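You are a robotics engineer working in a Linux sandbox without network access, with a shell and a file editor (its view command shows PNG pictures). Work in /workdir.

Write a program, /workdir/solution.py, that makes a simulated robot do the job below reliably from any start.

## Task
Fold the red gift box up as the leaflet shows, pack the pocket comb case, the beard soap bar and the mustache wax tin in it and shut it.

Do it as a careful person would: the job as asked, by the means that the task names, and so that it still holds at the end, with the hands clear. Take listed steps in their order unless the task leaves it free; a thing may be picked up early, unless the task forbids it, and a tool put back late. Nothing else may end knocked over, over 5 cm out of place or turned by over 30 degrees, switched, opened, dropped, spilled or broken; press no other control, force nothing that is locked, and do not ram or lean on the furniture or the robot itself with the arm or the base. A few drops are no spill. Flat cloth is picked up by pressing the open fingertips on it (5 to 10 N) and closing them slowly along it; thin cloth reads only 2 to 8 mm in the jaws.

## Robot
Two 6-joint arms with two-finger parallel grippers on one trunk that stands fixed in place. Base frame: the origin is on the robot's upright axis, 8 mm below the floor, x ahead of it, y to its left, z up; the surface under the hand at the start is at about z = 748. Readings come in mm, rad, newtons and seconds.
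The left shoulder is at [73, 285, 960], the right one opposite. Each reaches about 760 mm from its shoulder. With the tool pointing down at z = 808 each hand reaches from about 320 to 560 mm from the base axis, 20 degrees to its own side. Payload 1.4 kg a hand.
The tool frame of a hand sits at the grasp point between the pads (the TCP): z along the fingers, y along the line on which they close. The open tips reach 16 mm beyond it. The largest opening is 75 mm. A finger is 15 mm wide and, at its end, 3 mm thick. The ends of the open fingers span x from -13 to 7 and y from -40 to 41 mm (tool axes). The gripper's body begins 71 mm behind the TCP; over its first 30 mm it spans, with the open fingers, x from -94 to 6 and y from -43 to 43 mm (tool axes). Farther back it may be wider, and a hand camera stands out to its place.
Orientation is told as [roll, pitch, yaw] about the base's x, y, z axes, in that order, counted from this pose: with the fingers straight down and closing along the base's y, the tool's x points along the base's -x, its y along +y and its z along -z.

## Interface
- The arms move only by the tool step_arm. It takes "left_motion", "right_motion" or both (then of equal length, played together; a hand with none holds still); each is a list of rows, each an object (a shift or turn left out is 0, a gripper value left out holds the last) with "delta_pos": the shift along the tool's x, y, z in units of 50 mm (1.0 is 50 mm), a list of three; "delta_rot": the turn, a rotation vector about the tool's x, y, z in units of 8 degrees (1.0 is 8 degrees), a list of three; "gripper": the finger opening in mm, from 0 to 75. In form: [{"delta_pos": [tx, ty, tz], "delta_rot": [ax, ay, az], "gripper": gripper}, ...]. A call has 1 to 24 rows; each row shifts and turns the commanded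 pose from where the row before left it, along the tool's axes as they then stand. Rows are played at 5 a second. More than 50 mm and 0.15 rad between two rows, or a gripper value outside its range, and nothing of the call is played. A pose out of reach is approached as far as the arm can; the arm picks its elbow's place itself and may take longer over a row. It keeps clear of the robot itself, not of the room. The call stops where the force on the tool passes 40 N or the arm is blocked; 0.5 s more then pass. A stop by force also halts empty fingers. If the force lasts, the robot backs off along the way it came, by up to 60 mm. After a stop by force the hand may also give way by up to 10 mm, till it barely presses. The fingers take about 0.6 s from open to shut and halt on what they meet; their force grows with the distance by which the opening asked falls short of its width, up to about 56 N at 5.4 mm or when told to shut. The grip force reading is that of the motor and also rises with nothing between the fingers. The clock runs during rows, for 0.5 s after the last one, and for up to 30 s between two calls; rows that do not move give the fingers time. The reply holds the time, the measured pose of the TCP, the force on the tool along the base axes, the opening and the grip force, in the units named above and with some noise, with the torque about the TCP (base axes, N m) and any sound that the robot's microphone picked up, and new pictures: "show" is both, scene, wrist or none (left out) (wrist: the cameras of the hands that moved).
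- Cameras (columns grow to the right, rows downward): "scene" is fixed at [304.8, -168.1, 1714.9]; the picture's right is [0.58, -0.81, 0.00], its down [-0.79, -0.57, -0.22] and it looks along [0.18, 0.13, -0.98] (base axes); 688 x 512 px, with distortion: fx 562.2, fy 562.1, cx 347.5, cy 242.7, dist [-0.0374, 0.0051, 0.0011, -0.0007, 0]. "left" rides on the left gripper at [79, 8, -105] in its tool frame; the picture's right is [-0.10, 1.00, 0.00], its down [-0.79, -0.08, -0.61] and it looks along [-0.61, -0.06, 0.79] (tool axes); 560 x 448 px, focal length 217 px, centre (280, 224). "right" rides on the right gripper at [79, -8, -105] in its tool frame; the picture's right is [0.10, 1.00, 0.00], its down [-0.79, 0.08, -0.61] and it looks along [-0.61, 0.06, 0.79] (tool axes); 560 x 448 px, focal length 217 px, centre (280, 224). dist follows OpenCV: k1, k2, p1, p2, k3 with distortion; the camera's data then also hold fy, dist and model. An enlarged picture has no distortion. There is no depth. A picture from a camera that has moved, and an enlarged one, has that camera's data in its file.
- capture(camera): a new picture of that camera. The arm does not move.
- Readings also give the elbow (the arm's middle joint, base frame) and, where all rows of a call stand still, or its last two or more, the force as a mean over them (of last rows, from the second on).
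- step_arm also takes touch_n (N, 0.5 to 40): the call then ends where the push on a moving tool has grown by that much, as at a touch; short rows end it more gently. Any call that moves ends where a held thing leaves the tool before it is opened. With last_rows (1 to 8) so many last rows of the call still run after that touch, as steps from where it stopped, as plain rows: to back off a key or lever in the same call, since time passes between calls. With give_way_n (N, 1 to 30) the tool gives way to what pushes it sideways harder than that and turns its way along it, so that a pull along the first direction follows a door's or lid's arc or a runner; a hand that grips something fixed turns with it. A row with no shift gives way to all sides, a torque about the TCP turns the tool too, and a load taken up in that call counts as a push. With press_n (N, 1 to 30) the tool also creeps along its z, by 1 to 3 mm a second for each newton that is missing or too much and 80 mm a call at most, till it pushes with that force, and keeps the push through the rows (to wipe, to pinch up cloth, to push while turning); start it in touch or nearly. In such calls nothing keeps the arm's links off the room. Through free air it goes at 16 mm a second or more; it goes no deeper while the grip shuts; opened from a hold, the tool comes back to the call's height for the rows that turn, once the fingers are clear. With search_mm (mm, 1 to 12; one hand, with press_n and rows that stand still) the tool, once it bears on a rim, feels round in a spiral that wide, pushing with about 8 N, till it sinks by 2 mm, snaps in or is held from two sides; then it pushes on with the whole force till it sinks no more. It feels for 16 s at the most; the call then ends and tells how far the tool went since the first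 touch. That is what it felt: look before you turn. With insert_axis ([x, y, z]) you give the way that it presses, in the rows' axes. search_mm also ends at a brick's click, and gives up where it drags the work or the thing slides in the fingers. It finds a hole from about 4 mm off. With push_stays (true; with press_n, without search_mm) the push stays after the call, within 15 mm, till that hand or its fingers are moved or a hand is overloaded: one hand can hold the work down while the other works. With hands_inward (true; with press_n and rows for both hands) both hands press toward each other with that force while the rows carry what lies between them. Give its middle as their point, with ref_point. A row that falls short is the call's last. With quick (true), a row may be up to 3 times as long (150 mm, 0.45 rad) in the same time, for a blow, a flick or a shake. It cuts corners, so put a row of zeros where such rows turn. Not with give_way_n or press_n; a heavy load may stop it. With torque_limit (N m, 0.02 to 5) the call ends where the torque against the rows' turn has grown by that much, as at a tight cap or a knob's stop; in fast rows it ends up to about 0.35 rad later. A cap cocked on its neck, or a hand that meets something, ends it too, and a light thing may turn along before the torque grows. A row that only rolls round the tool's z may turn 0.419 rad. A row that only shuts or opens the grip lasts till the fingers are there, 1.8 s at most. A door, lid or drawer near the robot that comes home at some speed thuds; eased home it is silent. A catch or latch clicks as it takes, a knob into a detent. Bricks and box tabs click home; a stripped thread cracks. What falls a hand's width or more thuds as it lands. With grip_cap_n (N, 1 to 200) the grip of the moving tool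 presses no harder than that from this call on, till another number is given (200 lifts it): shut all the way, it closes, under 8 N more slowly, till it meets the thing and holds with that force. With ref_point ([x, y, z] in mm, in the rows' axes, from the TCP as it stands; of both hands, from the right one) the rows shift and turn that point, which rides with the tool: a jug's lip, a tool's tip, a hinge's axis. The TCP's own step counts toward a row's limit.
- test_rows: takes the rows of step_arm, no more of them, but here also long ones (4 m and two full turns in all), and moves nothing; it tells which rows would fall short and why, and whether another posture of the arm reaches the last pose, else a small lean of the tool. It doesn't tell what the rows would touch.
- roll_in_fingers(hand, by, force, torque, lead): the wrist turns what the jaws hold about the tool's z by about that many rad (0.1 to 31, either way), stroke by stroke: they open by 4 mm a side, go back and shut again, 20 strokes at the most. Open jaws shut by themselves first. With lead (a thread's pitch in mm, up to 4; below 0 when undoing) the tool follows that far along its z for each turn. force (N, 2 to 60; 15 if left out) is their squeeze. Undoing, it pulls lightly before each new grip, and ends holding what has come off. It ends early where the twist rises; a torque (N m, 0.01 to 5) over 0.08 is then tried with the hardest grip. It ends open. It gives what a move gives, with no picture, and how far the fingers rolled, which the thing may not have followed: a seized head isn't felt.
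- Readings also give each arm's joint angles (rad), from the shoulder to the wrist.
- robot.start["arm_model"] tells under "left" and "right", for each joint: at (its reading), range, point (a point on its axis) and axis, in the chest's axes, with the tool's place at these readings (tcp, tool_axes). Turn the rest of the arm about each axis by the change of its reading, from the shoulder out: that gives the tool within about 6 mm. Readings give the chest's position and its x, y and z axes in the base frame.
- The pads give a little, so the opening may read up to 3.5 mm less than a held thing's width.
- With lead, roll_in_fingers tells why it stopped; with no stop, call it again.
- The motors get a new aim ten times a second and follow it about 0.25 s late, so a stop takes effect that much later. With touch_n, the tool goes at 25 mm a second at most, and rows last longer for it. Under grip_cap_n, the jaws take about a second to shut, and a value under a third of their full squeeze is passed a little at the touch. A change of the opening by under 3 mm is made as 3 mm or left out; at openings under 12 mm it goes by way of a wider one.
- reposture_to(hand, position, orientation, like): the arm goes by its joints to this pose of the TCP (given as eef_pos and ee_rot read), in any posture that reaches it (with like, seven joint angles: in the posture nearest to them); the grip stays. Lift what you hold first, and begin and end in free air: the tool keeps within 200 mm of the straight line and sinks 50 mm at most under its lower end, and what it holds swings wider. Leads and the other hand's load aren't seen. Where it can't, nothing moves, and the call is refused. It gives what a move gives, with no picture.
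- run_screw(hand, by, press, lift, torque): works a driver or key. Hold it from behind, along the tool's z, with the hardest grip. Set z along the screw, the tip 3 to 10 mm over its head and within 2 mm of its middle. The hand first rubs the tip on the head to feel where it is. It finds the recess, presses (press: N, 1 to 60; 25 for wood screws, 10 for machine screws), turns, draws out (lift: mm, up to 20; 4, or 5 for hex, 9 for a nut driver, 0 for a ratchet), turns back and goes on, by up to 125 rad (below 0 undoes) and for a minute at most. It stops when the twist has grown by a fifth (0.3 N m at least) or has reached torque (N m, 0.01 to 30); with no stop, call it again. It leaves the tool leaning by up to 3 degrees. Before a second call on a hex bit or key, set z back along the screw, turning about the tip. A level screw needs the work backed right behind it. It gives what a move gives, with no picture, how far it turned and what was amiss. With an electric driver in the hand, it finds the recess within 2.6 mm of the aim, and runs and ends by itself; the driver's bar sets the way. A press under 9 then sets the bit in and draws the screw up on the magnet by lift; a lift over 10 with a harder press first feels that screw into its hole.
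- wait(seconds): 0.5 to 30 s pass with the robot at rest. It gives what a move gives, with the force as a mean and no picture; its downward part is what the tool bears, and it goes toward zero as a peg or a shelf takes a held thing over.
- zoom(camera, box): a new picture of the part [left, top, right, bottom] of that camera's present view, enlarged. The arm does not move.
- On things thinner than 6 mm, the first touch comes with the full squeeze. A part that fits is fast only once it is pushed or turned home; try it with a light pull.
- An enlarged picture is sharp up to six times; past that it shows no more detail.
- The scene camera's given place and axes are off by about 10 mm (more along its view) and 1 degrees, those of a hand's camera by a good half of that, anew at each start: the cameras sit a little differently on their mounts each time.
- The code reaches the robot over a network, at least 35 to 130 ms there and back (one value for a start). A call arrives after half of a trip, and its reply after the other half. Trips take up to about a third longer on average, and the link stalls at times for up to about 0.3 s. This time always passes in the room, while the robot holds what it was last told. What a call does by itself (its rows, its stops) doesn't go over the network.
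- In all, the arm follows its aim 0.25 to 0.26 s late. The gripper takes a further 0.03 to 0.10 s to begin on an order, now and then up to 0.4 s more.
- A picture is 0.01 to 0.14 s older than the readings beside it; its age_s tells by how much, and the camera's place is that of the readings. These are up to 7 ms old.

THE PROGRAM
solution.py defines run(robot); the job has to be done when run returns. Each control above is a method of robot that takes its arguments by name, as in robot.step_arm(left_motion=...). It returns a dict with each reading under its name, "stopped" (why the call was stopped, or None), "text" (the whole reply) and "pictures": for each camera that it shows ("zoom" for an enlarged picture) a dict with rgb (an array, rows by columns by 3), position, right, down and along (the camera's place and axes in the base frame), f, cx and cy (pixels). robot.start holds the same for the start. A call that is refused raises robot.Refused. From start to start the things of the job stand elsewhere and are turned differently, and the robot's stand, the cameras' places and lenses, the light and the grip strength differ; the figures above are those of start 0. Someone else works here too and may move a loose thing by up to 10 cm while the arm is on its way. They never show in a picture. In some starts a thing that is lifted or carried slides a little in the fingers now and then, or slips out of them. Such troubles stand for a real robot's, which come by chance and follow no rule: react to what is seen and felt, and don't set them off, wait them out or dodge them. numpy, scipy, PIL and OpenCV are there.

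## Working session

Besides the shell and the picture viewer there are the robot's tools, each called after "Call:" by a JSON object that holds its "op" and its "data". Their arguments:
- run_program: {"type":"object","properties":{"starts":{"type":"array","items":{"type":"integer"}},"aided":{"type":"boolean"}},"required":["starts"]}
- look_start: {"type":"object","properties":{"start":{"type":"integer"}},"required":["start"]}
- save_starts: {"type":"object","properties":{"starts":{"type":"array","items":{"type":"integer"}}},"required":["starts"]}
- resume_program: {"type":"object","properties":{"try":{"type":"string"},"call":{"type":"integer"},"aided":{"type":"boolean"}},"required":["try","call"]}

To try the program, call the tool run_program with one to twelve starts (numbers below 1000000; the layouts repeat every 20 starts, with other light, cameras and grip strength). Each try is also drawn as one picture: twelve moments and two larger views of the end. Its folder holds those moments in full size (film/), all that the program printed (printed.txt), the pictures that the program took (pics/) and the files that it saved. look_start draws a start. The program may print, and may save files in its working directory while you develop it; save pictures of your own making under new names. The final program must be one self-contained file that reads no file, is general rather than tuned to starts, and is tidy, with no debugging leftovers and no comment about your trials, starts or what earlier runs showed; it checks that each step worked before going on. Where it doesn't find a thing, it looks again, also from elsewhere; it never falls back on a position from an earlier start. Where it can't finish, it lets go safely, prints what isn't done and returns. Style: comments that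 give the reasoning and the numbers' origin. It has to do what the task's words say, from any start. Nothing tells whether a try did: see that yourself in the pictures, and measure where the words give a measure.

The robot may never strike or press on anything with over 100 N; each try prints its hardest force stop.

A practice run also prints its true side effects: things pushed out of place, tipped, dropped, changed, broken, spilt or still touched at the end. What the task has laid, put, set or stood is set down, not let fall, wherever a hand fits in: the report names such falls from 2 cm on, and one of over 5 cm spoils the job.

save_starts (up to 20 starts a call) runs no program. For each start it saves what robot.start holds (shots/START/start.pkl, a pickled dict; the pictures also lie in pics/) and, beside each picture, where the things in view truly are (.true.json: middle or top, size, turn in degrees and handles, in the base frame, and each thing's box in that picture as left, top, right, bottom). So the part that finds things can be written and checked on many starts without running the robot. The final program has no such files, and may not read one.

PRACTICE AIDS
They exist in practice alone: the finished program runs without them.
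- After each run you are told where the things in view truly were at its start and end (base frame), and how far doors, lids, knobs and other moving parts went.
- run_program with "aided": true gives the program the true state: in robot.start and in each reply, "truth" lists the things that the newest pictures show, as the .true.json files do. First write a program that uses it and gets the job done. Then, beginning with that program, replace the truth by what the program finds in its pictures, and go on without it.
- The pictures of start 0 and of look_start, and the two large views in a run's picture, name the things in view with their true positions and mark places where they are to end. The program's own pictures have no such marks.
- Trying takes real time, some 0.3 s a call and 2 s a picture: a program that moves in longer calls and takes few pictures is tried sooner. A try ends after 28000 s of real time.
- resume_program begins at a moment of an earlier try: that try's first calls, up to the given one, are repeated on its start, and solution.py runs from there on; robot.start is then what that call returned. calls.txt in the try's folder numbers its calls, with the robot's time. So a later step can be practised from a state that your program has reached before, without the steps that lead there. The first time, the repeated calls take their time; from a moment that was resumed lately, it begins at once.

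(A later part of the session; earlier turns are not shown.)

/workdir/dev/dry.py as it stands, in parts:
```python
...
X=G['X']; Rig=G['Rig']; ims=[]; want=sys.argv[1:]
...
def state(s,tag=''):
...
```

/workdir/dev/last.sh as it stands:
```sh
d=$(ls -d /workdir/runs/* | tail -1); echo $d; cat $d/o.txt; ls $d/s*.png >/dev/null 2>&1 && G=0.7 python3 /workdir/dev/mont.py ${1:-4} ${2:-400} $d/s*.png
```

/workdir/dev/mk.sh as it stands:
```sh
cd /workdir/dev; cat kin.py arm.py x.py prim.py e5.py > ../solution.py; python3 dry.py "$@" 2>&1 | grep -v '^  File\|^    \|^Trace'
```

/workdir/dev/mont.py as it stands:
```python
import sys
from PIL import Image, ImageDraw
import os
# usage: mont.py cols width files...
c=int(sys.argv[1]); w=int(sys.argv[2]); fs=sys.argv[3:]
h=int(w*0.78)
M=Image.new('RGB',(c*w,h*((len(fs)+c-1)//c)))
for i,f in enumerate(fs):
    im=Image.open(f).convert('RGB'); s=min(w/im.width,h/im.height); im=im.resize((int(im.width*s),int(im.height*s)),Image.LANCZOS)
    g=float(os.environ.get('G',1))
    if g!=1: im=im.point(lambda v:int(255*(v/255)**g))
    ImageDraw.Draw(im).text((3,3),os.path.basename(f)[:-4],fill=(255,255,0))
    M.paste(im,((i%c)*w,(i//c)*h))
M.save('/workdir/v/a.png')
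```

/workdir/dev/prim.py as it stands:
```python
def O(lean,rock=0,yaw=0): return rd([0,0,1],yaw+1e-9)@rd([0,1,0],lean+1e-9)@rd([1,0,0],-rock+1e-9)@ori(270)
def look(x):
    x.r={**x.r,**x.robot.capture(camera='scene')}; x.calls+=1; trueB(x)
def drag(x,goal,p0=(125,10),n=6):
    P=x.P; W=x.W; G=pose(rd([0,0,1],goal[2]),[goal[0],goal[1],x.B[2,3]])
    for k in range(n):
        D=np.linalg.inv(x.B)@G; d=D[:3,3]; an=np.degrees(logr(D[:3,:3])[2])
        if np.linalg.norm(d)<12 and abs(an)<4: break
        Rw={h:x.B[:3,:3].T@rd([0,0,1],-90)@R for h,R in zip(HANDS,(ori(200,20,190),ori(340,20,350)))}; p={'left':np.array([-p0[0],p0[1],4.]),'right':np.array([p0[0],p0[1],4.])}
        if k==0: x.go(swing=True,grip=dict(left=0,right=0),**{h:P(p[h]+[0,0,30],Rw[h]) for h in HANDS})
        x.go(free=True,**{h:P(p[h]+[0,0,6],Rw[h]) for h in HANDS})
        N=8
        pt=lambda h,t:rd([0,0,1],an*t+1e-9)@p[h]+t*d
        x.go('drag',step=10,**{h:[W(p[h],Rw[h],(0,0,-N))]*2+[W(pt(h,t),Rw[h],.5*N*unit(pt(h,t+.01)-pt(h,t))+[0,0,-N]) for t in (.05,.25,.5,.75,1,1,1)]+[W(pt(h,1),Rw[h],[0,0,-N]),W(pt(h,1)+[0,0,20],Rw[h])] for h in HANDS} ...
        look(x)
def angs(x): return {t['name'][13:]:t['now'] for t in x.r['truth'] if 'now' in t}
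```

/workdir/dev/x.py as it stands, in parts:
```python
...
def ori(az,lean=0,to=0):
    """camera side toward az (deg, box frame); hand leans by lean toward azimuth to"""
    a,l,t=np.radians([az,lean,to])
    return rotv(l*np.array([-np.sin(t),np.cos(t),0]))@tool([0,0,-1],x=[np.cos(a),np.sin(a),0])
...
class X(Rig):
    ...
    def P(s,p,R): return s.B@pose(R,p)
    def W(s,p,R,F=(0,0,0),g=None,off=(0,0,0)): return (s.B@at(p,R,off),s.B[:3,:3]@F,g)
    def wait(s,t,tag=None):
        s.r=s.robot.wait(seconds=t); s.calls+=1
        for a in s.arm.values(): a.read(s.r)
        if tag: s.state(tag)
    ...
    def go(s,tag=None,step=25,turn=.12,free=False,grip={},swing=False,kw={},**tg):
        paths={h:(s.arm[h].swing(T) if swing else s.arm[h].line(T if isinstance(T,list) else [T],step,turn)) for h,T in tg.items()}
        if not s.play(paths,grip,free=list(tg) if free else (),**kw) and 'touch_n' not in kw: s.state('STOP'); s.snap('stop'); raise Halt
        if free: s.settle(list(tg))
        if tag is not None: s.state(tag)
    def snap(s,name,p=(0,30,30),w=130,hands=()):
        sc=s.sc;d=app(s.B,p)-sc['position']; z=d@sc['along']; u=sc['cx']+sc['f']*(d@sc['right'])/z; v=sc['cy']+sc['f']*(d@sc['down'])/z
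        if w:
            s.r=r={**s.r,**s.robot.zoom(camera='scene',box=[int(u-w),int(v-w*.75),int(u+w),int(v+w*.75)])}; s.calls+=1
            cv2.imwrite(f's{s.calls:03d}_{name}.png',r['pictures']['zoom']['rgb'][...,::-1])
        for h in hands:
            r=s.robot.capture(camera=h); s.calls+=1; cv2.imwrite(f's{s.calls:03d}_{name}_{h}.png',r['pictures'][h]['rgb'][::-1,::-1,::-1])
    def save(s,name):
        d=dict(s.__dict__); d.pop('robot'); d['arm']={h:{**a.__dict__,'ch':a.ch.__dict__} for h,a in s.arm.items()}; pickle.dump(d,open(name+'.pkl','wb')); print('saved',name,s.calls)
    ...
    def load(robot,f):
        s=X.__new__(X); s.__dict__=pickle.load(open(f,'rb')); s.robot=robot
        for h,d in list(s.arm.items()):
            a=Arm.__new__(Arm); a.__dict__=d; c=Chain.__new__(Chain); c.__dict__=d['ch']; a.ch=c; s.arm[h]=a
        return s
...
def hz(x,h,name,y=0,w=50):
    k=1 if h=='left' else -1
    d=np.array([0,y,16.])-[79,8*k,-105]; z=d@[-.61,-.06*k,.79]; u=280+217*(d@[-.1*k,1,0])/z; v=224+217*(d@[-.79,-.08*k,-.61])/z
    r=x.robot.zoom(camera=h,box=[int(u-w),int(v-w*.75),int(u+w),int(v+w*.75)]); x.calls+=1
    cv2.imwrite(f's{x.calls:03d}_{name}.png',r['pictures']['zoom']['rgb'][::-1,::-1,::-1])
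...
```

```bash
cd /workdir/dev; cat box.py viz.py dry.py cal1.py cal7.py top.py; tail -45 ../runs/024_start2/solution.py
```

```text
def mirror(P): return [(-u,v) for u,v in P[::-1]]
def both(P): return P+mirror(P)
EAR=[(86,58),(133.5,58),(137.4,62),(137.4,96.3),(112.5,110.3),(86,112)]
PANELS={'base':(None,None,None,both([(88.3,-56),(88.3,56)])),
 'front':('base',(0,-56),(-1,0),[(0,-102.6),(7.6,-105.8),(10.8,-113.4),(86,-113.4),(86,-56),(-86,-56),(-86,-113.4),(-10.8,-113.4),(-7.6,-105.8)]),
 'back':('base',(0,56),(1,0),both([(86,56),(86,114.3)])),
 'lid':('back',(0,114.3),(1,0),both([(80,114.3),(80,223.7)])),
 'tuck':('lid',(0,223.7),(1,0),both([(75.7,223.7),(75.7,253.5),(74.1,261.9),(69.2,269.2),(62.2,273.9),(53.8,275.6)]))}
for h,k in (('left',-1),('right',1)):
    for n,par,u,P in [('front ear','front',86,[(a,-b) for a,b in EAR[::-1]]),('back ear','back',86,EAR),
        ('outer','base',88.3,[(88.3,-56.7),(146.4,-56.7),(146.4,56.7),(88.3,56.7)]),
        ('top',h+' outer',146.4,[(146.4,-53.7),(151,-53.5),(151,53.5),(146.4,53.7)]),
        ('inner',h+' top',151,[(151,-53.5),(206.8,-50.7),(206.8,50.7),(151,53.5)]),
        ('wing','lid',80,[(80,116),(86.6,116.8),(95.9,120.9),(104.2,127.1),(113,136.6),(121.5,148.5),(129.5,162.1),(129.5,201),(80,218.6)])]:
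        PANELS[h+' '+n]=(par,(k*u,0),(0,-k),P if k>0 else mirror(P))
def fold(ang):
    T={}
    for n,(par,p,a,_) in PANELS.items():
        if par is None: T[n]=np.eye(4); continue
        R=rotv(np.r_[a,0]*np.radians(ang.get(n,0))); p=np.r_[p,1.]
        T[n]=T[par]@pose(R,p-R@p)
    return T
import sys,pickle,cv2
sys.path.insert(0,'/workdir/dev')
from kin import *
from scipy.spatial import ConvexHull
for f in ('arm','x','box'): exec(open(f'/workdir/dev/{f}.py').read())
del print
ST=pickle.load(open('/workdir/shots/2/start.pkl','rb'))
ARM={h:Arm(h,ST) for h in HANDS}
SEC=[(0,-7,7,0,3),(30,-33,7,1.2,10),(57,-57,7,2.5,21),(73,-90,7,3,29),(80,-93,7,3,29)]
def cyl(a,b,r):
    d=unit(b-a);e=unit(np.cross(d,[.3,.5,.81]));f=np.cross(d,e)
    return np.array([p+r*(e*np.cos(t)+f*np.sin(t)) for p in (a,b) for t in np.arange(10)*np.pi/5])
def bx(lo,hi): return np.array([[x,y,z] for x in (lo[0],hi[0]) for y in (lo[1],hi[1]) for z in (lo[2],hi[2])],float)
def hand(T,g,h):
    H=[]
    for s in (1,-1):
        for A in zip(SEC,SEC[1:]): H.append(np.array([[x,s*(g/2+y),-d] for d,x0,x1,y0,y1 in A for x in (x0,x1) for y in (y0,y1)],float))
    s=1 if h=='left' else -1
    H+=[bx((-93,-43,-102),(7,43,-80)),cyl(np.array([-43,0,-102.]),np.array([-43,0,-160.]),29),bx((-20,s*8-5,-132),(80,s*8+5,-122)),bx((75,s*9-12,-143),(102,s*9+12,-115))]
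    return [app(T,p) for p in H]
def links(h,q):
    T,J,P=ARM[h].ch.fk(q,True);A=J[3:].T; w=app(T,[-44,0,-167.]); d=unit(P[4]-w)
    return [cyl(w-d*32,w+d*85,31),cyl(P[3]-A[3]*38,P[3]+A[3]*38,33),cyl(P[3],w+d*45,28),cyl(P[2],P[3],30),cyl(P[1],P[2],35)]
def panels(B,ang):
    F=fold(ang); return {n:app(B@F[n],[(u,v,z) for u,v in PANELS[n][3] for z in (0,2)]) for n in PANELS}
def dist(A,Bp):
    x=A[0]-Bp[0]
    for _ in range(60):
        s=A[np.argmin(A@x)]-Bp[np.argmax(Bp@x)]; d=x-s; gap=x@d
        if gap<1e-2*np.linalg.norm(x)*10 or x@x<.25: break
        x=x-min(1,gap/(d@d))*d
    return np.linalg.norm(x)
def mind(As,Bs):
    c=lambda P:(P.mean(0),np.linalg.norm(P-P.mean(0),axis=1).max())
    ca=[c(a) for a in As];cb=[c(b) for b in Bs];best=(1e9,)
    for l,i,j in sorted((np.linalg.norm(a[0]-b[0])-a[1]-b[1],i,j) for i,a in enumerate(ca) for j,b in enumerate(cb)):
        if l>best[0]: break
        best=min(best,(round(float(dist(As[i],Bs[j])),1),i,j))
    return best
def render(objs,c,az,el,sc=1.3,W=520,H=420):
    az,el=np.radians([az,el]); e=np.array([np.cos(az)*np.cos(el),np.sin(az)*np.cos(el),np.sin(el)]); r=np.array([-np.sin(az),np.cos(az),0]); u=np.cross(e,r)
    im=np.full((H,W,3),225,np.uint8);Z=np.full((H,W),-1e9); yy,xx=np.mgrid[:H,:W]
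    for P,col in objs:
        Q=np.c_[W/2+sc*(P-c)@r,H/2-sc*(P-c)@u,sc*(P-c)@e]; hl=ConvexHull(Q,qhull_options='QJ')
        for t,n in zip(hl.simplices,hl.equations):
            if n[2]<.02: continue
            x0,y0=np.clip(Q[t,:2].min(0).astype(int),0,[W,H]);x1,y1=np.clip(Q[t,:2].max(0).astype(int)+2,0,[W,H])
            if x1<=x0 or y1<=y0: continue
            m=np.zeros((y1-y0,x1-x0),np.uint8);cv2.fillConvexPoly(m,np.round(Q[t,:2]-[x0,y0]).astype(np.int32),1); sl=np.s_[y0:y1,x0:x1]
            z=np.clip(-(n[0]*xx[sl]+n[1]*yy[sl]+n[3])/n[2],Q[t,2].min(),Q[t,2].max());m=(m>0)&(z>Z[sl]);Z[sl][m]=z[m]
            im[sl][m]=np.array(col)*(.6+.4*(n[:3]@unit([.4,-.6,.7])))
    return im
def scene(B,ang,name='',views=((200,25),(180,89)),**hs):
    objs=[(P,(60,60,230) if 'ear' not in n and 'wing' not in n else (60,150,250)) for n,P in panels(B,ang).items()];parts={};txt=name
    for h,(T,g) in hs.items():
        a=ARM[h]; T=B@T; q,e=a.ch.ik(T@np.linalg.inv(TIP),a.ch.q0*[1,1,1,1,1,0]); parts[h]=hand(T,g,h)+links(h,q)
        objs+=[(P,(200,130,90) if h=='left' else (110,190,110)) for P in parts[h]]
        mg=np.minimum(q-a.ch.lim[:,0],a.ch.lim[:,1]-q)
        txt+=f' | {h[0]} ik{e:.0f} j{mg.argmin()+1}:{np.degrees(mg.min()):.0f} low{min(P[:,2].min() for P in parts[h][1:4]+parts[h][5:])-B[2,3]:.0f} body{mind(parts[h][:-2],[bx((-150,-450,600),(130,450,830))])[0]-42:.0f}'
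    if len(parts)==2: txt+=f' gap{mind(parts["left"],parts["right"])}'
    print(txt)
    im=np.hstack([render(objs,app(B,[0,20,70]),*v) for v in views]) if views else None
    if views: cv2.putText(im,name,(5,15),0,.5,(0,0,0))
    return im
def show(ims,c=2):
    while len(ims)%c: ims.append(ims[0]*0)
    cv2.imwrite('/workdir/v/a.png',np.vstack([np.hstack(ims[i:i+c]) for i in range(0,len(ims),c)]))
def BB(x,y,yaw=-90): return pose(rotv([0,0,np.radians(yaw)]),[x,y,740])
# dry run of ../solution.py (experiments): checks reach, body and arm gaps, renders tagged steps
import sys,os,viz
from kin import *
os.makedirs('/tmp/dry',exist_ok=True); os.chdir('/tmp/dry')
G={'__name__':'sol'}; exec(open('/workdir/solution.py').read(),G)
G['print']=lambda *a:None
X=G['X']; Rig=G['Rig']; ims=[]; want=sys.argv[1:]
def parts(s,h,q,g):
    a=s.arm[h]; T=a.tip(q); qt=q+a.dq(q,a.way)
    return viz.hand(T,g,h)+[viz.app(a.base,P) for P in viz.links(h,qt)]
def bodygap(ps):
    P=np.vstack(ps[:-2]); return np.hypot(np.maximum(P[:,0]-130,0),np.maximum(P[:,2]-830,0)).min()-42
def play(s,paths,grip={},free=(),**kw):
    n=max([len(p) for p in paths.values()]+[1]); gap=(999,);body=999;low=999;mg=(999,)
    for k in range(n):
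        for h,p in paths.items():
            a=s.arm[h]
            if p: a.goal,a.force,a.g=p[min(k,len(p)-1)]; a.q=a.goal
            m=np.degrees(np.minimum(a.q-a.ch.lim[:,0],a.ch.lim[:,1]-a.q)); mg=min(mg,(round(m.min()),h[0]+str(m.argmin()+1)))
        for h in grip: s.arm[h].g=grip[h]
        if k%3==2 or k==n-1:
            pp={h:parts(s,h,a.q,a.g) for h,a in s.arm.items()}
            gap=min(gap,viz.mind(pp['left'],pp['right'])); body=min(body,*[bodygap(p) for p in pp.values()])
            low=min(low,*[min(P[:,2].min() for P in p[6:])-s.B[2,3] for p in pp.values()])
    s.info=f'rows {n} joint {mg} gap {gap} body {body:.0f} low {low:.0f}'; s.pp=pp
    if gap[0]<15 or body<10 or low<10 or mg[0]<4: print('   WARN',s.info)
    return True
def state(s,tag=''):
    ang=getattr(s,'ang',{}); pn=viz.panels(s.B,ang); hit=[]
    for h in s.pp:
        for n,P in pn.items():
            d=viz.mind(s.pp[h],[P])
            if d[0]<6 and n!='base': hit.append(f'{h[0]}{d[1]}:{n}={d[0]:.0f}')
    print(tag,s.info,*hit)
    if tag.strip() in want:
        objs=[(P,(60,60,230) if 'ear' not in n and 'wing' not in n else (60,150,250)) for n,P in pn.items()]+[(P,(200,130,90) if h=='left' else (110,190,110)) for h in s.pp for P in s.pp[h]]
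        im=np.hstack([viz.render(objs,viz.app(s.B,[0,20,70]),*v,sc=1.1,W=420,H=330) for v in eval(os.environ.get('V','((200,25),(180,89))'))]); viz.cv2.putText(im,tag,(5,15),0,.5,(0,0,0)); ims.append(im)
Rig.play=play; Rig.settle=lambda *a,**k:None; X.state=state; X.snap=X.save=lambda *a,**k:None
X.wait=lambda s,t,tag=None:None
G['hz']=G['look']=lambda *a,**k:None
def drag(x,goal,*a,**k):
    d0(x,goal,*a,**k,n=1); x.B=pose(rotv([0,0,np.radians(goal[2])]),[goal[0],goal[1],x.B[2,3]])
d0=G.get('drag'); G['drag']=drag
class R: start=viz.ST
try: G['run'](R)
finally:
    if ims: viz.show(ims)
import pickle,sys,cv2
from kin import *
from scipy.optimize import least_squares
from scipy.ndimage import map_coordinates
np.set_printoptions(suppress=True,precision=2,linewidth=200)
HALF=[(10.8, -113.4), (86.0, -113.4), (86.0, -112), (112.4, -110.2), (137.4, -96.2), (137.4, -62.0), (133.5, -58.0), (133.5, -56.7), (146.4, -56.7), (146.4, -53.7), (206.8, -50.7), (206.8, -40.0), (208.0, -39.0), (208.0, -20.0), (206.8, -19.0), (206.8, 19.0), (208.0, 20.0), (208.0, 39.0), (206.8, 40.0), (206.8, 50.7), (146.4, 53.7), (146.4, 56.7), (133.5, 56.7), (133.5, 58.0), (137.4, 62.0), (137.4, 96.3), (112.5, 110.3), (86.0, 112.1), (86.6, 116.8), (95.9, 120.9), (104.2, 127.1), (113.0, 136.6), (121.5, 148.5), (129.5, 162.1), (129.5, 201.0), (80.0, 218.6), (80.0, 223.7), (75.7, 223.7), (75.8, 253.5), (74.1, 261.9), (69.2, 269.2), (62.2, 273.9), (53.8, 275.6)]
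OUT=np.array(HALF+[(-u,v) for u,v in HALF[::-1]])
def samples(step=4):
    P=[];N=[];I=[]
    for i,(a,b) in enumerate(zip(OUT[:-1],OUT[1:])):
        L=np.linalg.norm(b-a)
        if L<8 or abs(a[0])==208: continue
        d=(b-a)/L
        for t in np.linspace(2,L-2,max(2,int(L/step))):
            P.append(np.r_[a+d*t,0]);N.append([d[1],-d[0],0]);I.append(i)
    return np.array(P),np.array(N),np.array(I)
SP,SN,SI=samples()
def campose(p):
    u,_,vt=np.linalg.svd(np.c_[p['right'],p['down'],p['along']]); return pose(u@vt,p['position'])
def proj(p,C,X):
    d=(X-C[:3,3])@C[:3,:3]; z=np.maximum(d[:,2],1)
    return np.c_[p['cx']-.5+p['f']*d[:,0]/z,p['cy']-.5+p['f']*d[:,1]/z]
def app(T,X): return X@T[:3,:3].T+T[:3,3]
def find(im,uv,n,rng):
    s=np.arange(-rng-3,rng+3.01,.5)
    X=(uv[:,None]+n[:,None]*s[None,:,None]).astype('f')
    V=cv2.remap(im,X[...,0],X[...,1],cv2.INTER_LINEAR)
    a=V[:,:-10];b=V[:,10:]
    ok=(a[...,0]>1.7*a[...,1])&(a[...,0]>35)&(b[...,0]<1.35*b[...,1])&(b[...,1]>0.8*a[...,0])
    G=V[...,1]; g=(G[:,6:-4]-G[:,4:-6])
    sc=g*ok/(1+(s[5:-5]/rng)**2)
    k=sc.argmax(1); good=sc.max(1)>4
    i=np.arange(len(k))[:,None]; w=G[i,k[:,None]+np.arange(11)]
    d=np.maximum(np.diff(w,axis=1),0)**2
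    off=s[k]+ (d*(np.arange(10)*.5+.25)).sum(1)/(d.sum(1)+1e-6)
    return off,good
def fit(p,B,C):
    im=cv2.GaussianBlur(p['rgb'].astype('f'),(0,0),.7)
    for rng in (30,25,15,8,4,3):
        cb=app(np.linalg.inv(B),C[None,:3,3])[0]
        S=SP.copy(); S[:,2]=np.where(((cb-SP)*SN).sum(1)>0,0,1.6)
        X=app(B,S);uv=proj(p,C,X);n=proj(p,C,app(B,S+SN))-uv;t=proj(p,C,app(B,S+np.cross([0,0,1],SN)))-uv
        t/=np.linalg.norm(t,axis=1)[:,None]+1e-9;n-=t*(n*t).sum(1)[:,None];n/=np.linalg.norm(n,axis=1)[:,None]+1e-9
        off,g=find(im,uv,n,rng); m=(uv+n*(off[:,None]+.38))[g]
        mk=lambda x:pose(rotv(x[3:]/100)@C[:3,:3],C[:3,3]+x[:3])
        f=lambda x:np.r_[((proj(p,mk(x),X[g])-m)*n[g]).sum(1),x*.01*rng]
        r=least_squares(f,np.zeros(6),loss='cauchy',f_scale=rng/6);C=mk(r.x)
    return C,g.sum(),np.median(np.abs(r.fun[:-6])),(S[g],m,n[g],SI[g],r.fun[:-6])
if __name__=='__main__':
    M,TB=pickle.load(open('truthgeo.pkl','rb'))
    for st in (2,4):
        L=pickle.load(open(f'../runs/005_start{st}/log.pkl','rb'))
        z=[t for t in L[0][1]['truth'] if t['name']=='red gift box'][0]['foot_top_z'][0]
        B=pose(rotv([0,0,TB[st][1]]),np.r_[TB[st][0],z]); D=[]
        for i,(c,r) in enumerate(L):
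            for h in ('left','right'):
                if h not in r['pictures']: continue
                p=r['pictures'][h];C0=campose(p);C,n,e,obs=fit(p,B,C0)
                T0=read_pose(r,h);T=C@np.linalg.inv(C0)@T0
                D.append((h,r[h+'_joint angles'],T0,C0,C,n,e,obs,i))
                if 0: print(st,h[0],i,n,'%.2f'%e,T[:3,3]-T0[:3,3],np.degrees(logr(T0[:3,:3].T@T[:3,:3])),np.degrees(logr(T[:3,:3]@T0[:3,:3].T)))
        pickle.dump((B,D,L[0][1]['arm_model']),open(f'cal{st}.pkl','wb'))
from cal1 import *
exec(open('arm.py').read())
PAR={}
for st,h in ((2,'left'),(2,'right')):
    B,D,am=pickle.load(open(f'cal{st}.pkl','rb'))
    L=pickle.load(open(f'../runs/005_start{st}/log.pkl','rb'))
    a=Arm(h,L[0][1]); ch=a.ch; d=[x for x in D if x[0]==h and x[8]>0 and x[5]>70 and x[6]<.15]
    Q=[];M=np.linalg.inv(d[0][2]@TIP)@d[0][3]
    for x in d:
        A=L[x[8]-1][0][h];Bc=L[x[8]][0][h]; qq=np.array(L[x[8]-1][1][h+'_joint angles'])[REAL]; pl=np.zeros(6)
        for t in np.linspace(0,1,15):
            qn=ch.ik(between(A,Bc,t),qq)[0]; pl=np.clip(pl+(qn-qq)/.01,-1,1); qq=qn
        a.read(L[x[8]][1]); Q.append(a.q+a.dq(a.q,pl))
    un=lambda x:(np.radians(x[:6]),pose(rotv(np.radians(np.r_[x[15:17],0])),x[12:15]+ch.pt[0])@pose(None,-ch.pt[0]),M@pose(rotv(np.radians(x[9:12])),x[6:9]))
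    def res(x):
        o,b,m=un(x); out=[]
        for q,dd in zip(Q,d):
            T=b@ch.fk(q+o)@TIP; To=dd[4]@np.linalg.inv(m); out.append(np.r_[T[:3,3]-To[:3,3],np.degrees(logr(T[:3,:3]@To[:3,:3].T))*3])
        return np.array(out)
    x=least_squares(lambda x:np.r_[res(x).ravel(),x*.1],np.zeros(17),loss='soft_l1').x
    print(x,np.median(np.abs(res(x)),0)*1.5); PAR[st,h]=un(x)
pickle.dump(PAR,open('par2.pkl','wb'))
from cal1 import *
def sproj(p,X):
    C=campose(p); d=(X-C[:3,3])@C[:3,:3]
    K=np.array([[p['f'],0,p['cx']-.5],[0,p.get('fy',p['f']),p['cy']-.5],[0,0,1]])
    return cv2.projectPoints(d.reshape(-1,3),np.zeros(3),np.zeros(3),K,np.array(p.get('dist',[0]*5),float))[0].reshape(X.shape[:-1]+(2,))
if __name__=='__main__':
  ims=[]
  for st in range(20):
    r=pickle.load(open(f'../shots/{st}/start.pkl','rb')); p=r['pictures']['scene']
    if st==0: print({k:v for k,v in p.items() if k!='rgb'},r.keys())
    xs=np.arange(800,0,-2.5);ys=np.arange(500,-600,-2.5)
    X=np.stack([*np.meshgrid(xs,ys,indexing='ij'),np.full((len(xs),len(ys)),740.)],-1)
    uv=sproj(p,X).astype('f'); im=cv2.remap(p['rgb'][...,::-1].copy(),uv[...,0],uv[...,1],cv2.INTER_LINEAR)
    for x in (200,400,600): im[int((800-x)/2.5),::4]=(255,0,0)
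    im[::4,200]=(255,0,0)
    cv2.putText(im,f"{st} {np.round(p['position']).astype(int)} f{p['f']:.0f}",(3,14),0,.45,(0,255,255)); ims.append(im)
  cv2.imwrite('../v/a.png',np.vstack([np.hstack(ims[i:i+4]) for i in range(0,20,4)]))
        if k==0: x.go(swing=True,grip=dict(left=0,right=0),**{h:P(p[h]+[0,0,30],Rw[h]) for h in HANDS})
        x.go(free=True,**{h:P(p[h]+[0,0,6],Rw[h]) for h in HANDS})
        N=8
        pt=lambda h,t:rd([0,0,1],an*t+1e-9)@p[h]+t*d
        x.go('drag',step=10,**{h:[W(p[h],Rw[h],(0,0,-N))]*2+[W(pt(h,t),Rw[h],.5*N*unit(pt(h,t+.01)-pt(h,t))+[0,0,-N]) for t in (.05,.25,.5,.75,1,1,1)]+[W(pt(h,1),Rw[h],[0,0,-N]),W(pt(h,1)+[0,0,20],Rw[h])] for h in HANDS})
        look(x)
def angs(x): return {t['name'][13:]:t['now'] for t in x.r['truth'] if 'now' in t}
def run(robot):
    x=X.load(robot,'/workdir/runs/021_start2/a.pkl'); P=x.P; W=x.W
    off=(7,-20,0); R=O(7,-2,-4)
    def arc(t,R,N=3,u=129.5,r=116,off=off,d=0,D=0):
        x.ang={'back':t}; c,s=np.cos(np.radians(t)),np.sin(np.radians(t))
        return W([u,56+r*c+d*s,r*s-d*c],R,(-N,0,-D),off=off)
    x.go(right=W([134,172,6],R,off=off),free=True,kw=dict(show='scene'))
    x.go('edge',step=4,right=[arc(0,R,0,132.5,D=3)]*2+[arc(0,R,5,D=3)]*2+[arc(0,R,3.5,D=3)])
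    x.go('1',step=3,right=[arc(0,R,3.5),arc(6,R,3.5)])
    x.go('2',step=5,right=arc(18,O(15,0,4))); hz(x,'right','2',-20)
    x.go('3',step=10,right=[arc(30,O(35,-5,4),2),arc(45,O(40,-15,4),1.5)]); hz(x,'right','3',-20)
    x.wait(3)
    x.go('rel',right=arc(40,O(40,-15,4),0,180))
    x.snap('a')
    x.save('b')
    R=O(45,-5); A=lambda t,u=108,D=0:arc(t,R,0,u,122,(5,0,0),3,D)
    x.go('under',right=[A(7,170),A(7)],grip=dict(right=0))
    for t in (30,60,90,108):
        x.go('t%d'%t,step=15,right=[A(t-15),A(t)])
    x.wait(5)
    x.snap('b')
    x.go('rel',step=15,right=[A(90),A(75),A(55),A(55,180)])
    RL=ori(180,40,190)
    x.go('leave',left=[W([-68,-42,3],RL),W([-80,-42,20],RL),W([-160,-20,35],RL)],right=A(90,220))
    x.save('c')
    look(x); drag(x,(385,0,-90),(170,-10))
    x.go(swing=True,left=P([-65,-35,25],RL),right=A(80,220)[0])
    x.go(left=P([-65,-35,10],RL),free=True)
    x.go('hold',step=4,left=[W([-65,-35,3],RL,(0,0,-3))]*3+[W([-65,-35,3],RL,(0,0,-10))])
    x.go('in',right=[A(48,180),A(48)])
    x.save('d')
    x.go('t108',step=15,right=[A(65),A(80),A(95),A(108,D=1.5)],kw=dict(show='scene'))
    x.go('leave',left=[W([-65,-35,3],RL),W([-80,-35,20],RL),W([-190,-35,25],RL)])
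    for t in (125,145,168):
        x.go('t%d'%t,step=15,right=[A(t-10,D=1.5),A(t,D=1.5)])
    x.wait(10,'held'); x.snap('c')
    x.go('rel',step=15,right=[A(t) for t in (150,135,120,105,90)]+[A(85,180)])
    x.snap('d'); x.state(); x.save('e')
```

View /workdir/start0/pics/000_scene.png

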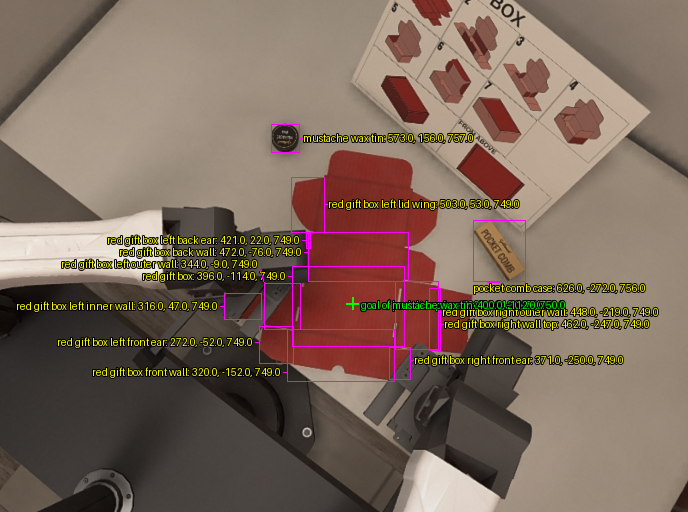

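```bash
cd /workdir/dev; tail -18 ../runs/025_start2/solution.py; cat ../runs/025_start2/o.txt | tail -22; cat ../runs/024_start2/o.txt
```

```text
def run(robot):
    x=X.load(robot,'/workdir/runs/021_start2/a.pkl'); P=x.P; W=x.W
    RL=ori(180,40,190)
    x.go(left=[W([-68,-42,3],RL),W([-68,-42,15],RL),W([-20,30,10],RL)],free=True)
    x.go('hold',step=4,left=[W([-20,30,3],RL,(0,0,-3))]*3+[W([-20,30,3],RL,(0,0,-12))],kw=dict(show='both'))
    rng=np.random.default_rng(0); a=x.arm['right']
    V=[(75,3,-2,-4,4,3,172),(75,3,-20,-4,4,3,172),(75,3,-20,-4,4,3,190),(40,8,-20,-4,3,3,180)]
    for g,lean,rock,yaw,N,D,v in V:
        R=O(lean,rock,yaw); off=(6 if rock<0 else -6 if rock>0 else 0,-g/2 if g else 3,0); o=[]
        for k in range(3):
            Q=lambda u,z,F=(0,0,0):W([u-77.5,v,z],R,F,g,off); Bi=np.linalg.inv(x.B)
            x.go(right=[Q(216,16),Q(211,6)],free=True)
            x.go(step=4,right=[Q(210,0,(0,0,-D))]*2+[Q(207,0,(-N-.6*D,0,-D))]*2+[Q(207,0,(-N,0,-D))]); o=[app(Bi@a.tip(),off)]
            for z in (0,1.5,3,6,12):
                x.go(step=3,right=[Q(207,z,(-N,0,0))]); A=angs(x); o+=[app(Bi@a.tip(),off)[::2],A.get('back wall'),A.get('right lid wing')]
                if k==0 and z in (0,3): hz(x,'right','z%d'%z,-g/2,25)
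            print(g,lean,rock,yaw,N,D,' | ',*o); trueB(x)
    x.state()
B [324.   -1.1 739. ] -89.11144748670303
75 3 -2 -4 4 3  |  [118.8 172.5   1.5] [118.    2.4] -0.0 -0.0 [117.8   2.3] 0.0 -0.0 [107.2   2.9] 0.0 0.0 [106.1   6. ] 0.0 0.0 [106.9   8.3] 0.0 0.0
B [324.   -1.1 739. ] -89.11144748670303
75 3 -20 -4 4 3  |  [127.1 168.3   0.1] [126.9   0.6] 0.0 -0.0 [127.   1.] 0.0 0.1 [127.   2.] 0.0 1.0 [127.    2.4] 0.0 1.4 [126.1   8.1] 0.3 7.3
B [324.   -1.1 739. ] -89.11144748670303
75 3 -20 -4 4 3  |  [126.5 165.5  -0.1] [126.4   0.8] 0.0 0.4 [125.9   2.1] 0.0 1.3 [125.9   2. ] 0.0 1.3 [126.2   2.8] 0.0 1.9 [125.6   7.2] 0.1 7.0
B [324.9  -1.1 739. ] -88.86030306797501
75 3 -20 -4 4 3  |  [126.4 165.2  -0.1] [126.    0.8] 0.0 0.3 [126.2   0.9] 0.0 0.3 [126.2   1.2] 0.0 0.4 [126.3   1.7] 0.0 1.1 [125.9   6.3] 0.1 6.1
B [324.9  -1.3 739. ] -88.20088664853041
75 3 -20 -4 4 3  |  [126.8 185.   -0.4] [126.5   0.7] 0.0 0.5 [126.2   1. ] 0.0 0.5 [126.5   1. ] 0.0 0.5 [125.9   3.9] 0.0 2.8 [125.5   8.6] 1.0 6.3
B [325.8  -1.1 739. ] -87.73493926001014
75 3 -20 -4 4 3  |  [126.9 186.6   0.1] [127.    0.6] 0.0 0.4 [127.2   0.8] 0.0 0.4 [127.2   0.8] 0.0 0.4 [127.    1.5] 0.0 0.7 [126.3   7.2] 0.4 6.5
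B [325.9  -1.3 739. ] -87.52631911600385
75 3 -20 -4 4 3  |  [127.  186.9   0.1] [124.6   1.2] 0.0 0.6 [124.6   1.2] 0.0 0.6 [124.8   1.3] 0.0 0.6 [125.   4.] 0.0 3.4 [124.8   8.3] 0.9 6.0
B [327.   -1.3 739. ] -86.65443309119439
40 8 -20 -4 3 3  |  [130.4 176.5  -0.1] [124.6   0.9] 0.0 0.0 [124.6   1.2] 0.0 0.0 [124.4   1.4] 0.0 0.1 [124.3   3.8] 0.0 2.8 [124.4   9.2] 1.4 5.7
B [327.7  -1.8 739. ] -85.38899970737872
40 8 -20 -4 3 3  |  [127.8 177.2   0.1] [127.7   0.9] -0.0 0.4 [127.5   1.5] 0.0 0.7 [127.3   2.6] 0.0 1.7 [127.4   4.1] 0.0 3.3 [126.9   9.9] 1.2 6.9
B [328.   -1.8 739. ] -85.32275993584354
40 8 -20 -4 3 3  |  [127.9 174.9  -0.1] [127.6   1. ] 0.0 0.3 [127.4   1. ] 0.0 0.3 [127.6   1.3] 0.0 0.3 [127.7   2.8] 0.0 1.6 [127.5   7.7] 0.9 5.3
B [328.   -1.8 739. ] -85.32275993584354
185  L[-24.7  26.8   3.8] F[-4 -2 19] R[108.4 182.4  12.5] F[ 2  0 -1] box[0 0 1] y-85 t0 Rlg=5
43 edge L[-68.8 -42.1   1.3] F[-2 -1 24] R[106.1 179.7   2.7] F[2 0 4] box[-1  1  1] y-89 t0
44 1 L[-68.8 -42.    1.3] F[-2 -1 25] R[ 90.2 183.5  16.8] F[ 0  0 -1] box[-2  2  1] y-89 t0
45 2 L[-68.7 -42.    1.4] F[-4 -1 25] R[ 89.7 169.9  41.9] F[ 0 -2 -1] box[-2  2  1] y-89 t0
47 3 L[-68.7 -42.    1.4] F[-2 -1 25] R[109.3 142.1  97.7] F[-1  2 -1] box[-1  2  1] y-89 t0
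50 rel L[-68.6 -42.    1.4] F[-2 -2 23] R[165.2 150.3  89.4] F[0 0 0] box[-1  2  1] y-89 t0
saved b 51
52 under L[-68.5 -41.9   1.4] F[-2 -2 24] R[110.5 183.4  15.3] F[ 0  2 -1] box[-1  2  1] y-89 t0
53 t30 L[-68.5 -41.9   1.4] F[-3 -2 24] R[107.6 167.6  57.6] F[0 2 0] box[-1  2  1] y-89 t0
54 t60 L[-68.5 -41.9   1.4] F[-2 -1 25] R[106.4 125.2 104.3] F[ 0  2 -1] box[-1  2  1] y-89 t0
55 t90 L[-68.5 -41.9   1.4] F[-2 -2 24] R[107.6  64.  124.3] F[1 1 0] box[-1  2  1] y-89 t0
56 t108 L[-68.4 -41.9   1.6] F[-3 -2 23] R[107.8  25.  119.1] F[1 2 0] box[-1  2  1] y-89 t0
59 rel L[-68.3 -41.8   1.6] F[-3 -2 24] R[177.2 131.5  98.8] F[ 0 -3 -1] box[-1  2  1] y-89 t0
60 leave L[-159.4  -18.2   37.5] F[ 0 -1  0] R[219.5  64.4 124.1] F[ 0  1 -1] box[-2  1  1] y-89 t0
saved c 60
B [324.9   0.4 739. ] -88.68064845633278
68 drag L[-168.1   53.3   26.2] F[ 1  0 -1] R[170.1  46.3  26.1] F[ 0  0 -2] box[ 2 54  1] y-89 t0
B [378.9   0.3 739. ] -89.29388152978244
76 hold L[-67.9 -40.3   4.4] F[-2 -2 17] R[219.2  83.6 119. ] F[ 0 -2  0] box[0 0 1] y-89 t0
77 in L[-67.8 -40.4   4.4] F[-1 -2 16] R[109.9 143.7  88.1] F[0 1 0] box[0 0 1] y-89 t0
saved d 77
78 t108 L[-67.7 -40.4   4.4] F[-2 -2 17] R[110.2  24.8 112. ] F[0 3 0] box[0 0 1] y-89 t0
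79 leave L[-190.9  -33.6   26.1] F[0 0 0] R[110.3  23.5 112.2] F[0 1 1] box[0 1 1] y-90 t0
80 t125 L[-191.1  -33.4   26.1] F[ 1  1 -1] R[110.4  -8.8  96.2] F[1 2 0] box[0 1 1] y-90 t0
81 t145 L[-191.1  -33.4   26.1] F[ 0 -1 -2] R[110.1 -39.3  68.9] F[0 1 1] box[0 1 1] y-90 t0
82 t168 L[-191.1  -33.4   26.1] F[ 0  0 -1] R[111. -61.  25.] F[1 1 0] box[0 1 1] y-90 t0
83 held L[-191.1  -33.4   26.1] F[ 0  0 -1] R[111.1 -61.   25. ] F[0 0 1] box[0 1 1] y-90 t0
85 rel L[-191.1  -33.4   26.1] F[ 1  0 -1] R[176.5  72.7 120.9] F[ 0 -1  0] box[0 1 1] y-90 t0
86  L[-191.1  -33.4   26.1] F[ 1  0 -1] R[176.5  72.7 120.9] F[ 0 -1  0] box[0 1 1] y-90 t0
saved e 86
```

```bash
cd /workdir/dev; cat > e5.py <<'EOF'
def run(robot):
    x=X.load(robot,'/workdir/runs/021_start2/a.pkl'); P=x.P; W=x.W
    off=(6,-20,0); R=O(8,-20,-4)
    def arc(t,R,N=3,u=129.5,r=122,off=off,d=0,D=0):
        x.ang={'back':t}; c,s=np.cos(np.radians(t)),np.sin(np.radians(t))
        return W([u,56+r*c+d*s,r*s-d*c],R,(-N,0,-D),off=off)
    x.go(right=[W([138,178,16],R,off=off),W([133.5,178,6],R,off=off)],free=True,kw=dict(show='scene'))
    x.go('edge',step=4,right=[arc(0,R,0,132.5,D=3)]*2+[arc(0,R,5,D=3)]*2+[arc(0,R,3.5,D=3)])
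    x.go('1',step=3,right=[arc(0,R,3.5),arc(6,R,3.5)])
    x.go('2',step=5,right=arc(18,O(15,0,4))); hz(x,'right','2',-20)
    x.go('3',step=10,right=[arc(30,O(35,-5,4),2),arc(45,O(40,-15,4),1.5)]); hz(x,'right','3',-20)
    x.wait(3)
    x.go('rel',right=arc(40,O(40,-15,4),0,180))
    x.snap('a')
    x.save('b')
    R=O(45,-5); A=lambda t,u=108,D=0:arc(t,R,0,u,122,(5,0,0),3,D)
    x.go('under',right=[A(7,170),A(7)],grip=dict(right=0))
    for t in (30,60,90,108):
        x.go('t%d'%t,step=15,right=[A(t-15),A(t)])
    x.wait(5)
    x.snap('b')
    x.go('rel',step=15,right=[A(90),A(75),A(55),A(55,180)])
    RL=ori(180,40,190)
    x.go('leave',left=[W([-68,-42,3],RL),W([-80,-42,20],RL),W([-160,-20,35],RL)],right=A(90,220))
    x.save('c')
    look(x); drag(x,(385,0,-90),(170,-10))
    x.go(swing=True,left=P([-65,-35,25],RL),right=A(80,220)[0])
    x.go(left=P([-65,-35,10],RL),free=True)
    x.go('hold',step=4,left=[W([-65,-35,3],RL,(0,0,-3))]*3+[W([-65,-35,3],RL,(0,0,-10))])
    x.go('in',right=[A(48,180),A(48)])
    x.save('d')
    x.go('t108',step=15,right=[A(65),A(80),A(95),A(108,D=1.5)],kw=dict(show='scene'))
    x.go('leave',left=[W([-65,-35,3],RL),W([-80,-35,20],RL),W([-190,-35,25],RL)])
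    for t in (125,145,168):
        x.go('t%d'%t,step=15,right=[A(t-10,D=1.5),A(t,D=1.5)])
    x.wait(10,'held'); x.snap('c')
    x.go('rel',step=15,right=[A(t) for t in (150,135,120,105,90)]+[A(85,180)])
    x.snap('d'); x.state(); x.save('e')
EOF
sh mk.sh | grep WARN
```

```text
(no output)
```

Call:
{"op": "resume_program", "data": {"try": "runs/021_start2", "call": 41, "aided": true}}

```text
start 2: the program ran to its end; ended at 131 s after 43 calls; force stops 0; side effects: none; picture: runs/026_start2/film.png
truly, at the start (base frame, mm): red gift box middle [294.0, -11.0, 740.0], turned -96.0 degrees; pocket comb case middle [451.0, -274.0, 747.0], turned 103.0 degrees; red gift box inside top [298.0, -12.0, 741.0], turned -96.0 degrees; beard soap bar middle [376.0, -442.0, 749.0], turned -41.0 degrees; mustache wax tin middle [416.0, 338.0, 748.0], turned 178.0 degrees; red gift box front wall middle [210.0, -2.0, 740.0], turned to 0.0 degrees (shut 90.0, open 0.0); red gift box left outer wall middle [306.0, 106.0, 740.0], turned to -0.0 degrees (shut 90.0, open 0.0); red gift box left front ear middle [223.0, 107.0, 740.0], turned to -0.0 degrees (shut 90.0, open 0.0); red gift box left wall top middle [310.0, 137.0, 740.0], turned to 0.0 degrees (shut 90.0, open 0.0); red gift box right wall top middle [279.0, -159.0, 740.0], turned to 0.0 degrees (shut 90.0, open 0.0); red gift box right inner wall middle [276.0, -190.0, 740.0], turned to 0.0 degrees (shut 90.0, open 0.0); red gift box back wall middle [379.0, -20.0, 740.0], turned to -0.0 degrees (shut 90.0, open 0.0); red gift box right outer wall middle [282.0, -128.0, 740.0], turned to -0.0 degrees (shut 90.0, open 0.0); red gift box left back ear middle [389.0, 90.0, 740.0], turned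 to 0.0 degrees (shut 90.0, open 0.0); red gift box left inner wall middle [313.0, 167.0, 740.0], turned to 0.0 degrees (shut 90.0, open 0.0); red gift box right back ear middle [366.0, -130.0, 740.0], turned to 0.0 degrees (shut 90.0, open 0.0)
truly, at the end (base frame, mm): red gift box middle [378.0, 0.0, 740.0], turned -89.0 degrees; pocket comb case middle [451.0, -274.0, 747.0], turned 103.0 degrees; red gift box inside top [382.0, 0.0, 741.0], turned -89.0 degrees; beard soap bar middle [376.0, -442.0, 749.0], turned -41.0 degrees; mustache wax tin middle [416.0, 338.0, 748.0], turned 178.0 degrees; red gift box left inner wall middle [376.0, 179.0, 740.0], turned to 0.1 degrees (shut 90.0, open 0.0); red gift box left wall top middle [376.0, 149.0, 740.0], turned to -0.0 degrees (shut 90.0, open 0.0); red gift box left outer wall middle [377.0, 117.0, 740.0], turned to 0.0 degrees (shut 90.0, open 0.0); red gift box left front ear middle [293.0, 109.0, 740.0], turned to 0.0 degrees (shut 90.0, open 0.0); red gift box right inner wall middle [381.0, -180.0, 740.0], turned to 0.1 degrees (shut 90.0, open 0.0); red gift box right back ear middle [463.0, -109.0, 740.0], turned to 0.0 degrees (shut 90.0, open 0.0); red gift box right wall top middle [381.0, -149.0, 740.0], turned to -0.0 degrees (shut 90.0, open 0.0); red gift box left back ear middle [460.0, 112.0, 740.0], turned to 0.0 degrees (shut 90.0, open 0.0); red gift box right outer wall middle [380.0, -118.0, 740.0], turned to 0.0 degrees (shut 90.0, open 0.0); red gift box right lid wing middle [550.0, -99.0, 741.0], turned to 1.3 degrees (shut 90.0, open 0.0); red gift box front wall middle [294.0, -1.0, 740.0], turned to 0.0 degrees (shut 90.0, open 0.0)
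truly, parts that move: red gift box front wall turns from 90 (shut) to 0 (open) degrees: 0 at the start, 0 to 0 on the way, 0 at the end; red gift box left outer wall turns from 90 (shut) to 0 (open) degrees: -0 at the start, -0 to -0 on the way, 0 at the end; red gift box left front ear turns from 90 (shut) to 0 (open) degrees: -0 at the start, -0 to -0 on the way, 0 at the end; red gift box left wall top turns from 90 (shut) to 0 (open) degrees: 0 at the start, 0 to 0.2 on the way, -0 at the end; red gift box right wall top turns from 90 (shut) to 0 (open) degrees: 0 at the start, 0 to 0.3 on the way, -0 at the end; red gift box right inner wall turns from 90 (shut) to 0 (open) degrees: 0 at the start, 0 to 0.1 on the way, 0.1 at the end; red gift box back wall turns from 90 (shut) to 0 (open) degrees: -0 at the start, -0 to -0 on the way, -0 at the end; red gift box right outer wall turns from 90 (shut) to 0 (open) degrees: -0 at the start, -0 to -0 on the way, 0 at the end
```

```bash
sh /workdir/dev/last.sh 3 420
```

```text
/workdir/runs/026_start2
44 edge L[-68.8 -41.9   1.4] F[-2 -2 23] R[100.2 181.2   5.5] F[ 1 -2  3] box[-3  4  1] y-88 t0
45 1 L[-68.8 -41.9   1.4] F[-2 -1 24] R[ 91.3 184.5  19.7] F[ 0 -1 -1] box[-3  4  1] y-87 t0 Rlg=1
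46 2 L[-68.7 -41.9   1.4] F[-3 -2 24] R[ 90.7 175.2  46.6] F[ 1 -4  0] box[-3  4  1] y-87 t0 Rlg=1
48 3 L[-68.7 -41.9   1.4] F[-3 -1 24] R[110.  145.6 100.4] F[0 2 0] box[-3  4  1] y-87 t0 Rlg=1
51 rel L[-68.6 -41.9   1.4] F[-3 -2 25] R[165.3 153.5  91. ] F[ 0 -2  0] box[-3  4  1] y-87 t0 Rlg=1
saved b 52
53 under L[-68.5 -41.8   1.5] F[-3 -1 24] R[110.5 183.9  14.6] F[ 0  3 -2] box[-3  4  1] y-87 t0 Rlg=1
54 t30 L[-68.5 -41.8   1.6] F[-3 -2 25] R[107.4 166.9  56.4] F[ 0  3 -1] box[-3  4  1] y-87 t0 Rlg=1
55 t60 L[-68.5 -41.8   1.6] F[-2  0 24] R[108.7 123.8 103.5] F[-1  2  0] box[-3  4  1] y-87 t0 Rlg=1
56 t90 L[-68.5 -41.8   1.6] F[-2 -1 24] R[108.5  62.8 122.6] F[ 1  2 -1] box[-2  4  1] y-87 t0
57 t108 L[-68.5 -41.8   1.6] F[-3 -1 24] R[108.   25.5 117.6] F[ 0  1 -1] box[-2  4  1] y-87 t0
60 rel L[-68.4 -41.7   1.6] F[-2 -2 24] R[176.4 132.8  97. ] F[-1 -2  0] box[-2  4  1] y-87 t0 Rlg=1
61 leave L[-160.1  -17.2   36.4] F[ 0 -1 -1] R[220.1  65.5 120.6] F[ 0  2 -1] box[-3  3  1] y-87 t0
saved c 61
B [326.9   1.4 739. ] -87.37073894733453
69 drag L[-164.2   57.6   26.6] F[1 1 0] R[173.2  38.8  23.3] F[ 0  1 -1] box[ 4 51  1] y-89 t0
B [377.9   0.4 739. ] -89.33178742512666
74 hold L[-66.8 -37.8   4.6] F[-2 -2 15] R[220.3  84.1 119. ] F[-1 -1  0] box[0 0 1] y-89 t0
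75 in L[-66.7 -37.7   4.6] F[-2 -1 14] R[111.4 144.2  85.5] F[1 0 0] box[0 0 1] y-89 t0 Rlg=1
saved d 75
76 t108 L[-66.7 -37.7   4.6] F[-2 -1 16] R[112.2  24.2 110.8] F[ 0  3 -2] box[0 0 1] y-89 t0
77 leave L[-188.7  -34.3   26.9] F[ 1  0 -1] R[112.2  24.1 110.6] F[0 2 0] box[0 0 1] y-89 t0
78 t125 L[-188.9  -34.3   26.7] F[ 1  0 -2] R[112.1  -8.3  94.5] F[-1  1  0] box[0 0 1] y-89 t0
79 t145 L[-188.9  -34.2   26.7] F[ 1  0 -1] R[110.7 -38.8  67.4] F[-1  0  1] box[0 0 1] y-89 t0
80 t168 L[-188.9  -34.2   26.7] F[1 0 0] R[111.7 -60.7  23.7] F[1 0 1] box[0 0 1] y-89 t0
81 held L[-188.9  -34.2   26.7] F[-1 -1 -1] R[111.7 -60.7  23.7] F[1 1 1] box[0 0 1] y-89 t0
83 rel L[-188.9  -34.2   26.7] F[ 1  0 -1] R[177.4  73.4 119.6] F[-1 -2  0] box[0 0 1] y-89 t0 Rlg=1
84  L[-188.9  -34.2   26.7] F[ 1  0 -1] R[177.4  73.4 119.6] F[-1 -2  0] box[0 0 1] y-89 t0 Rlg=1
saved e 84
```

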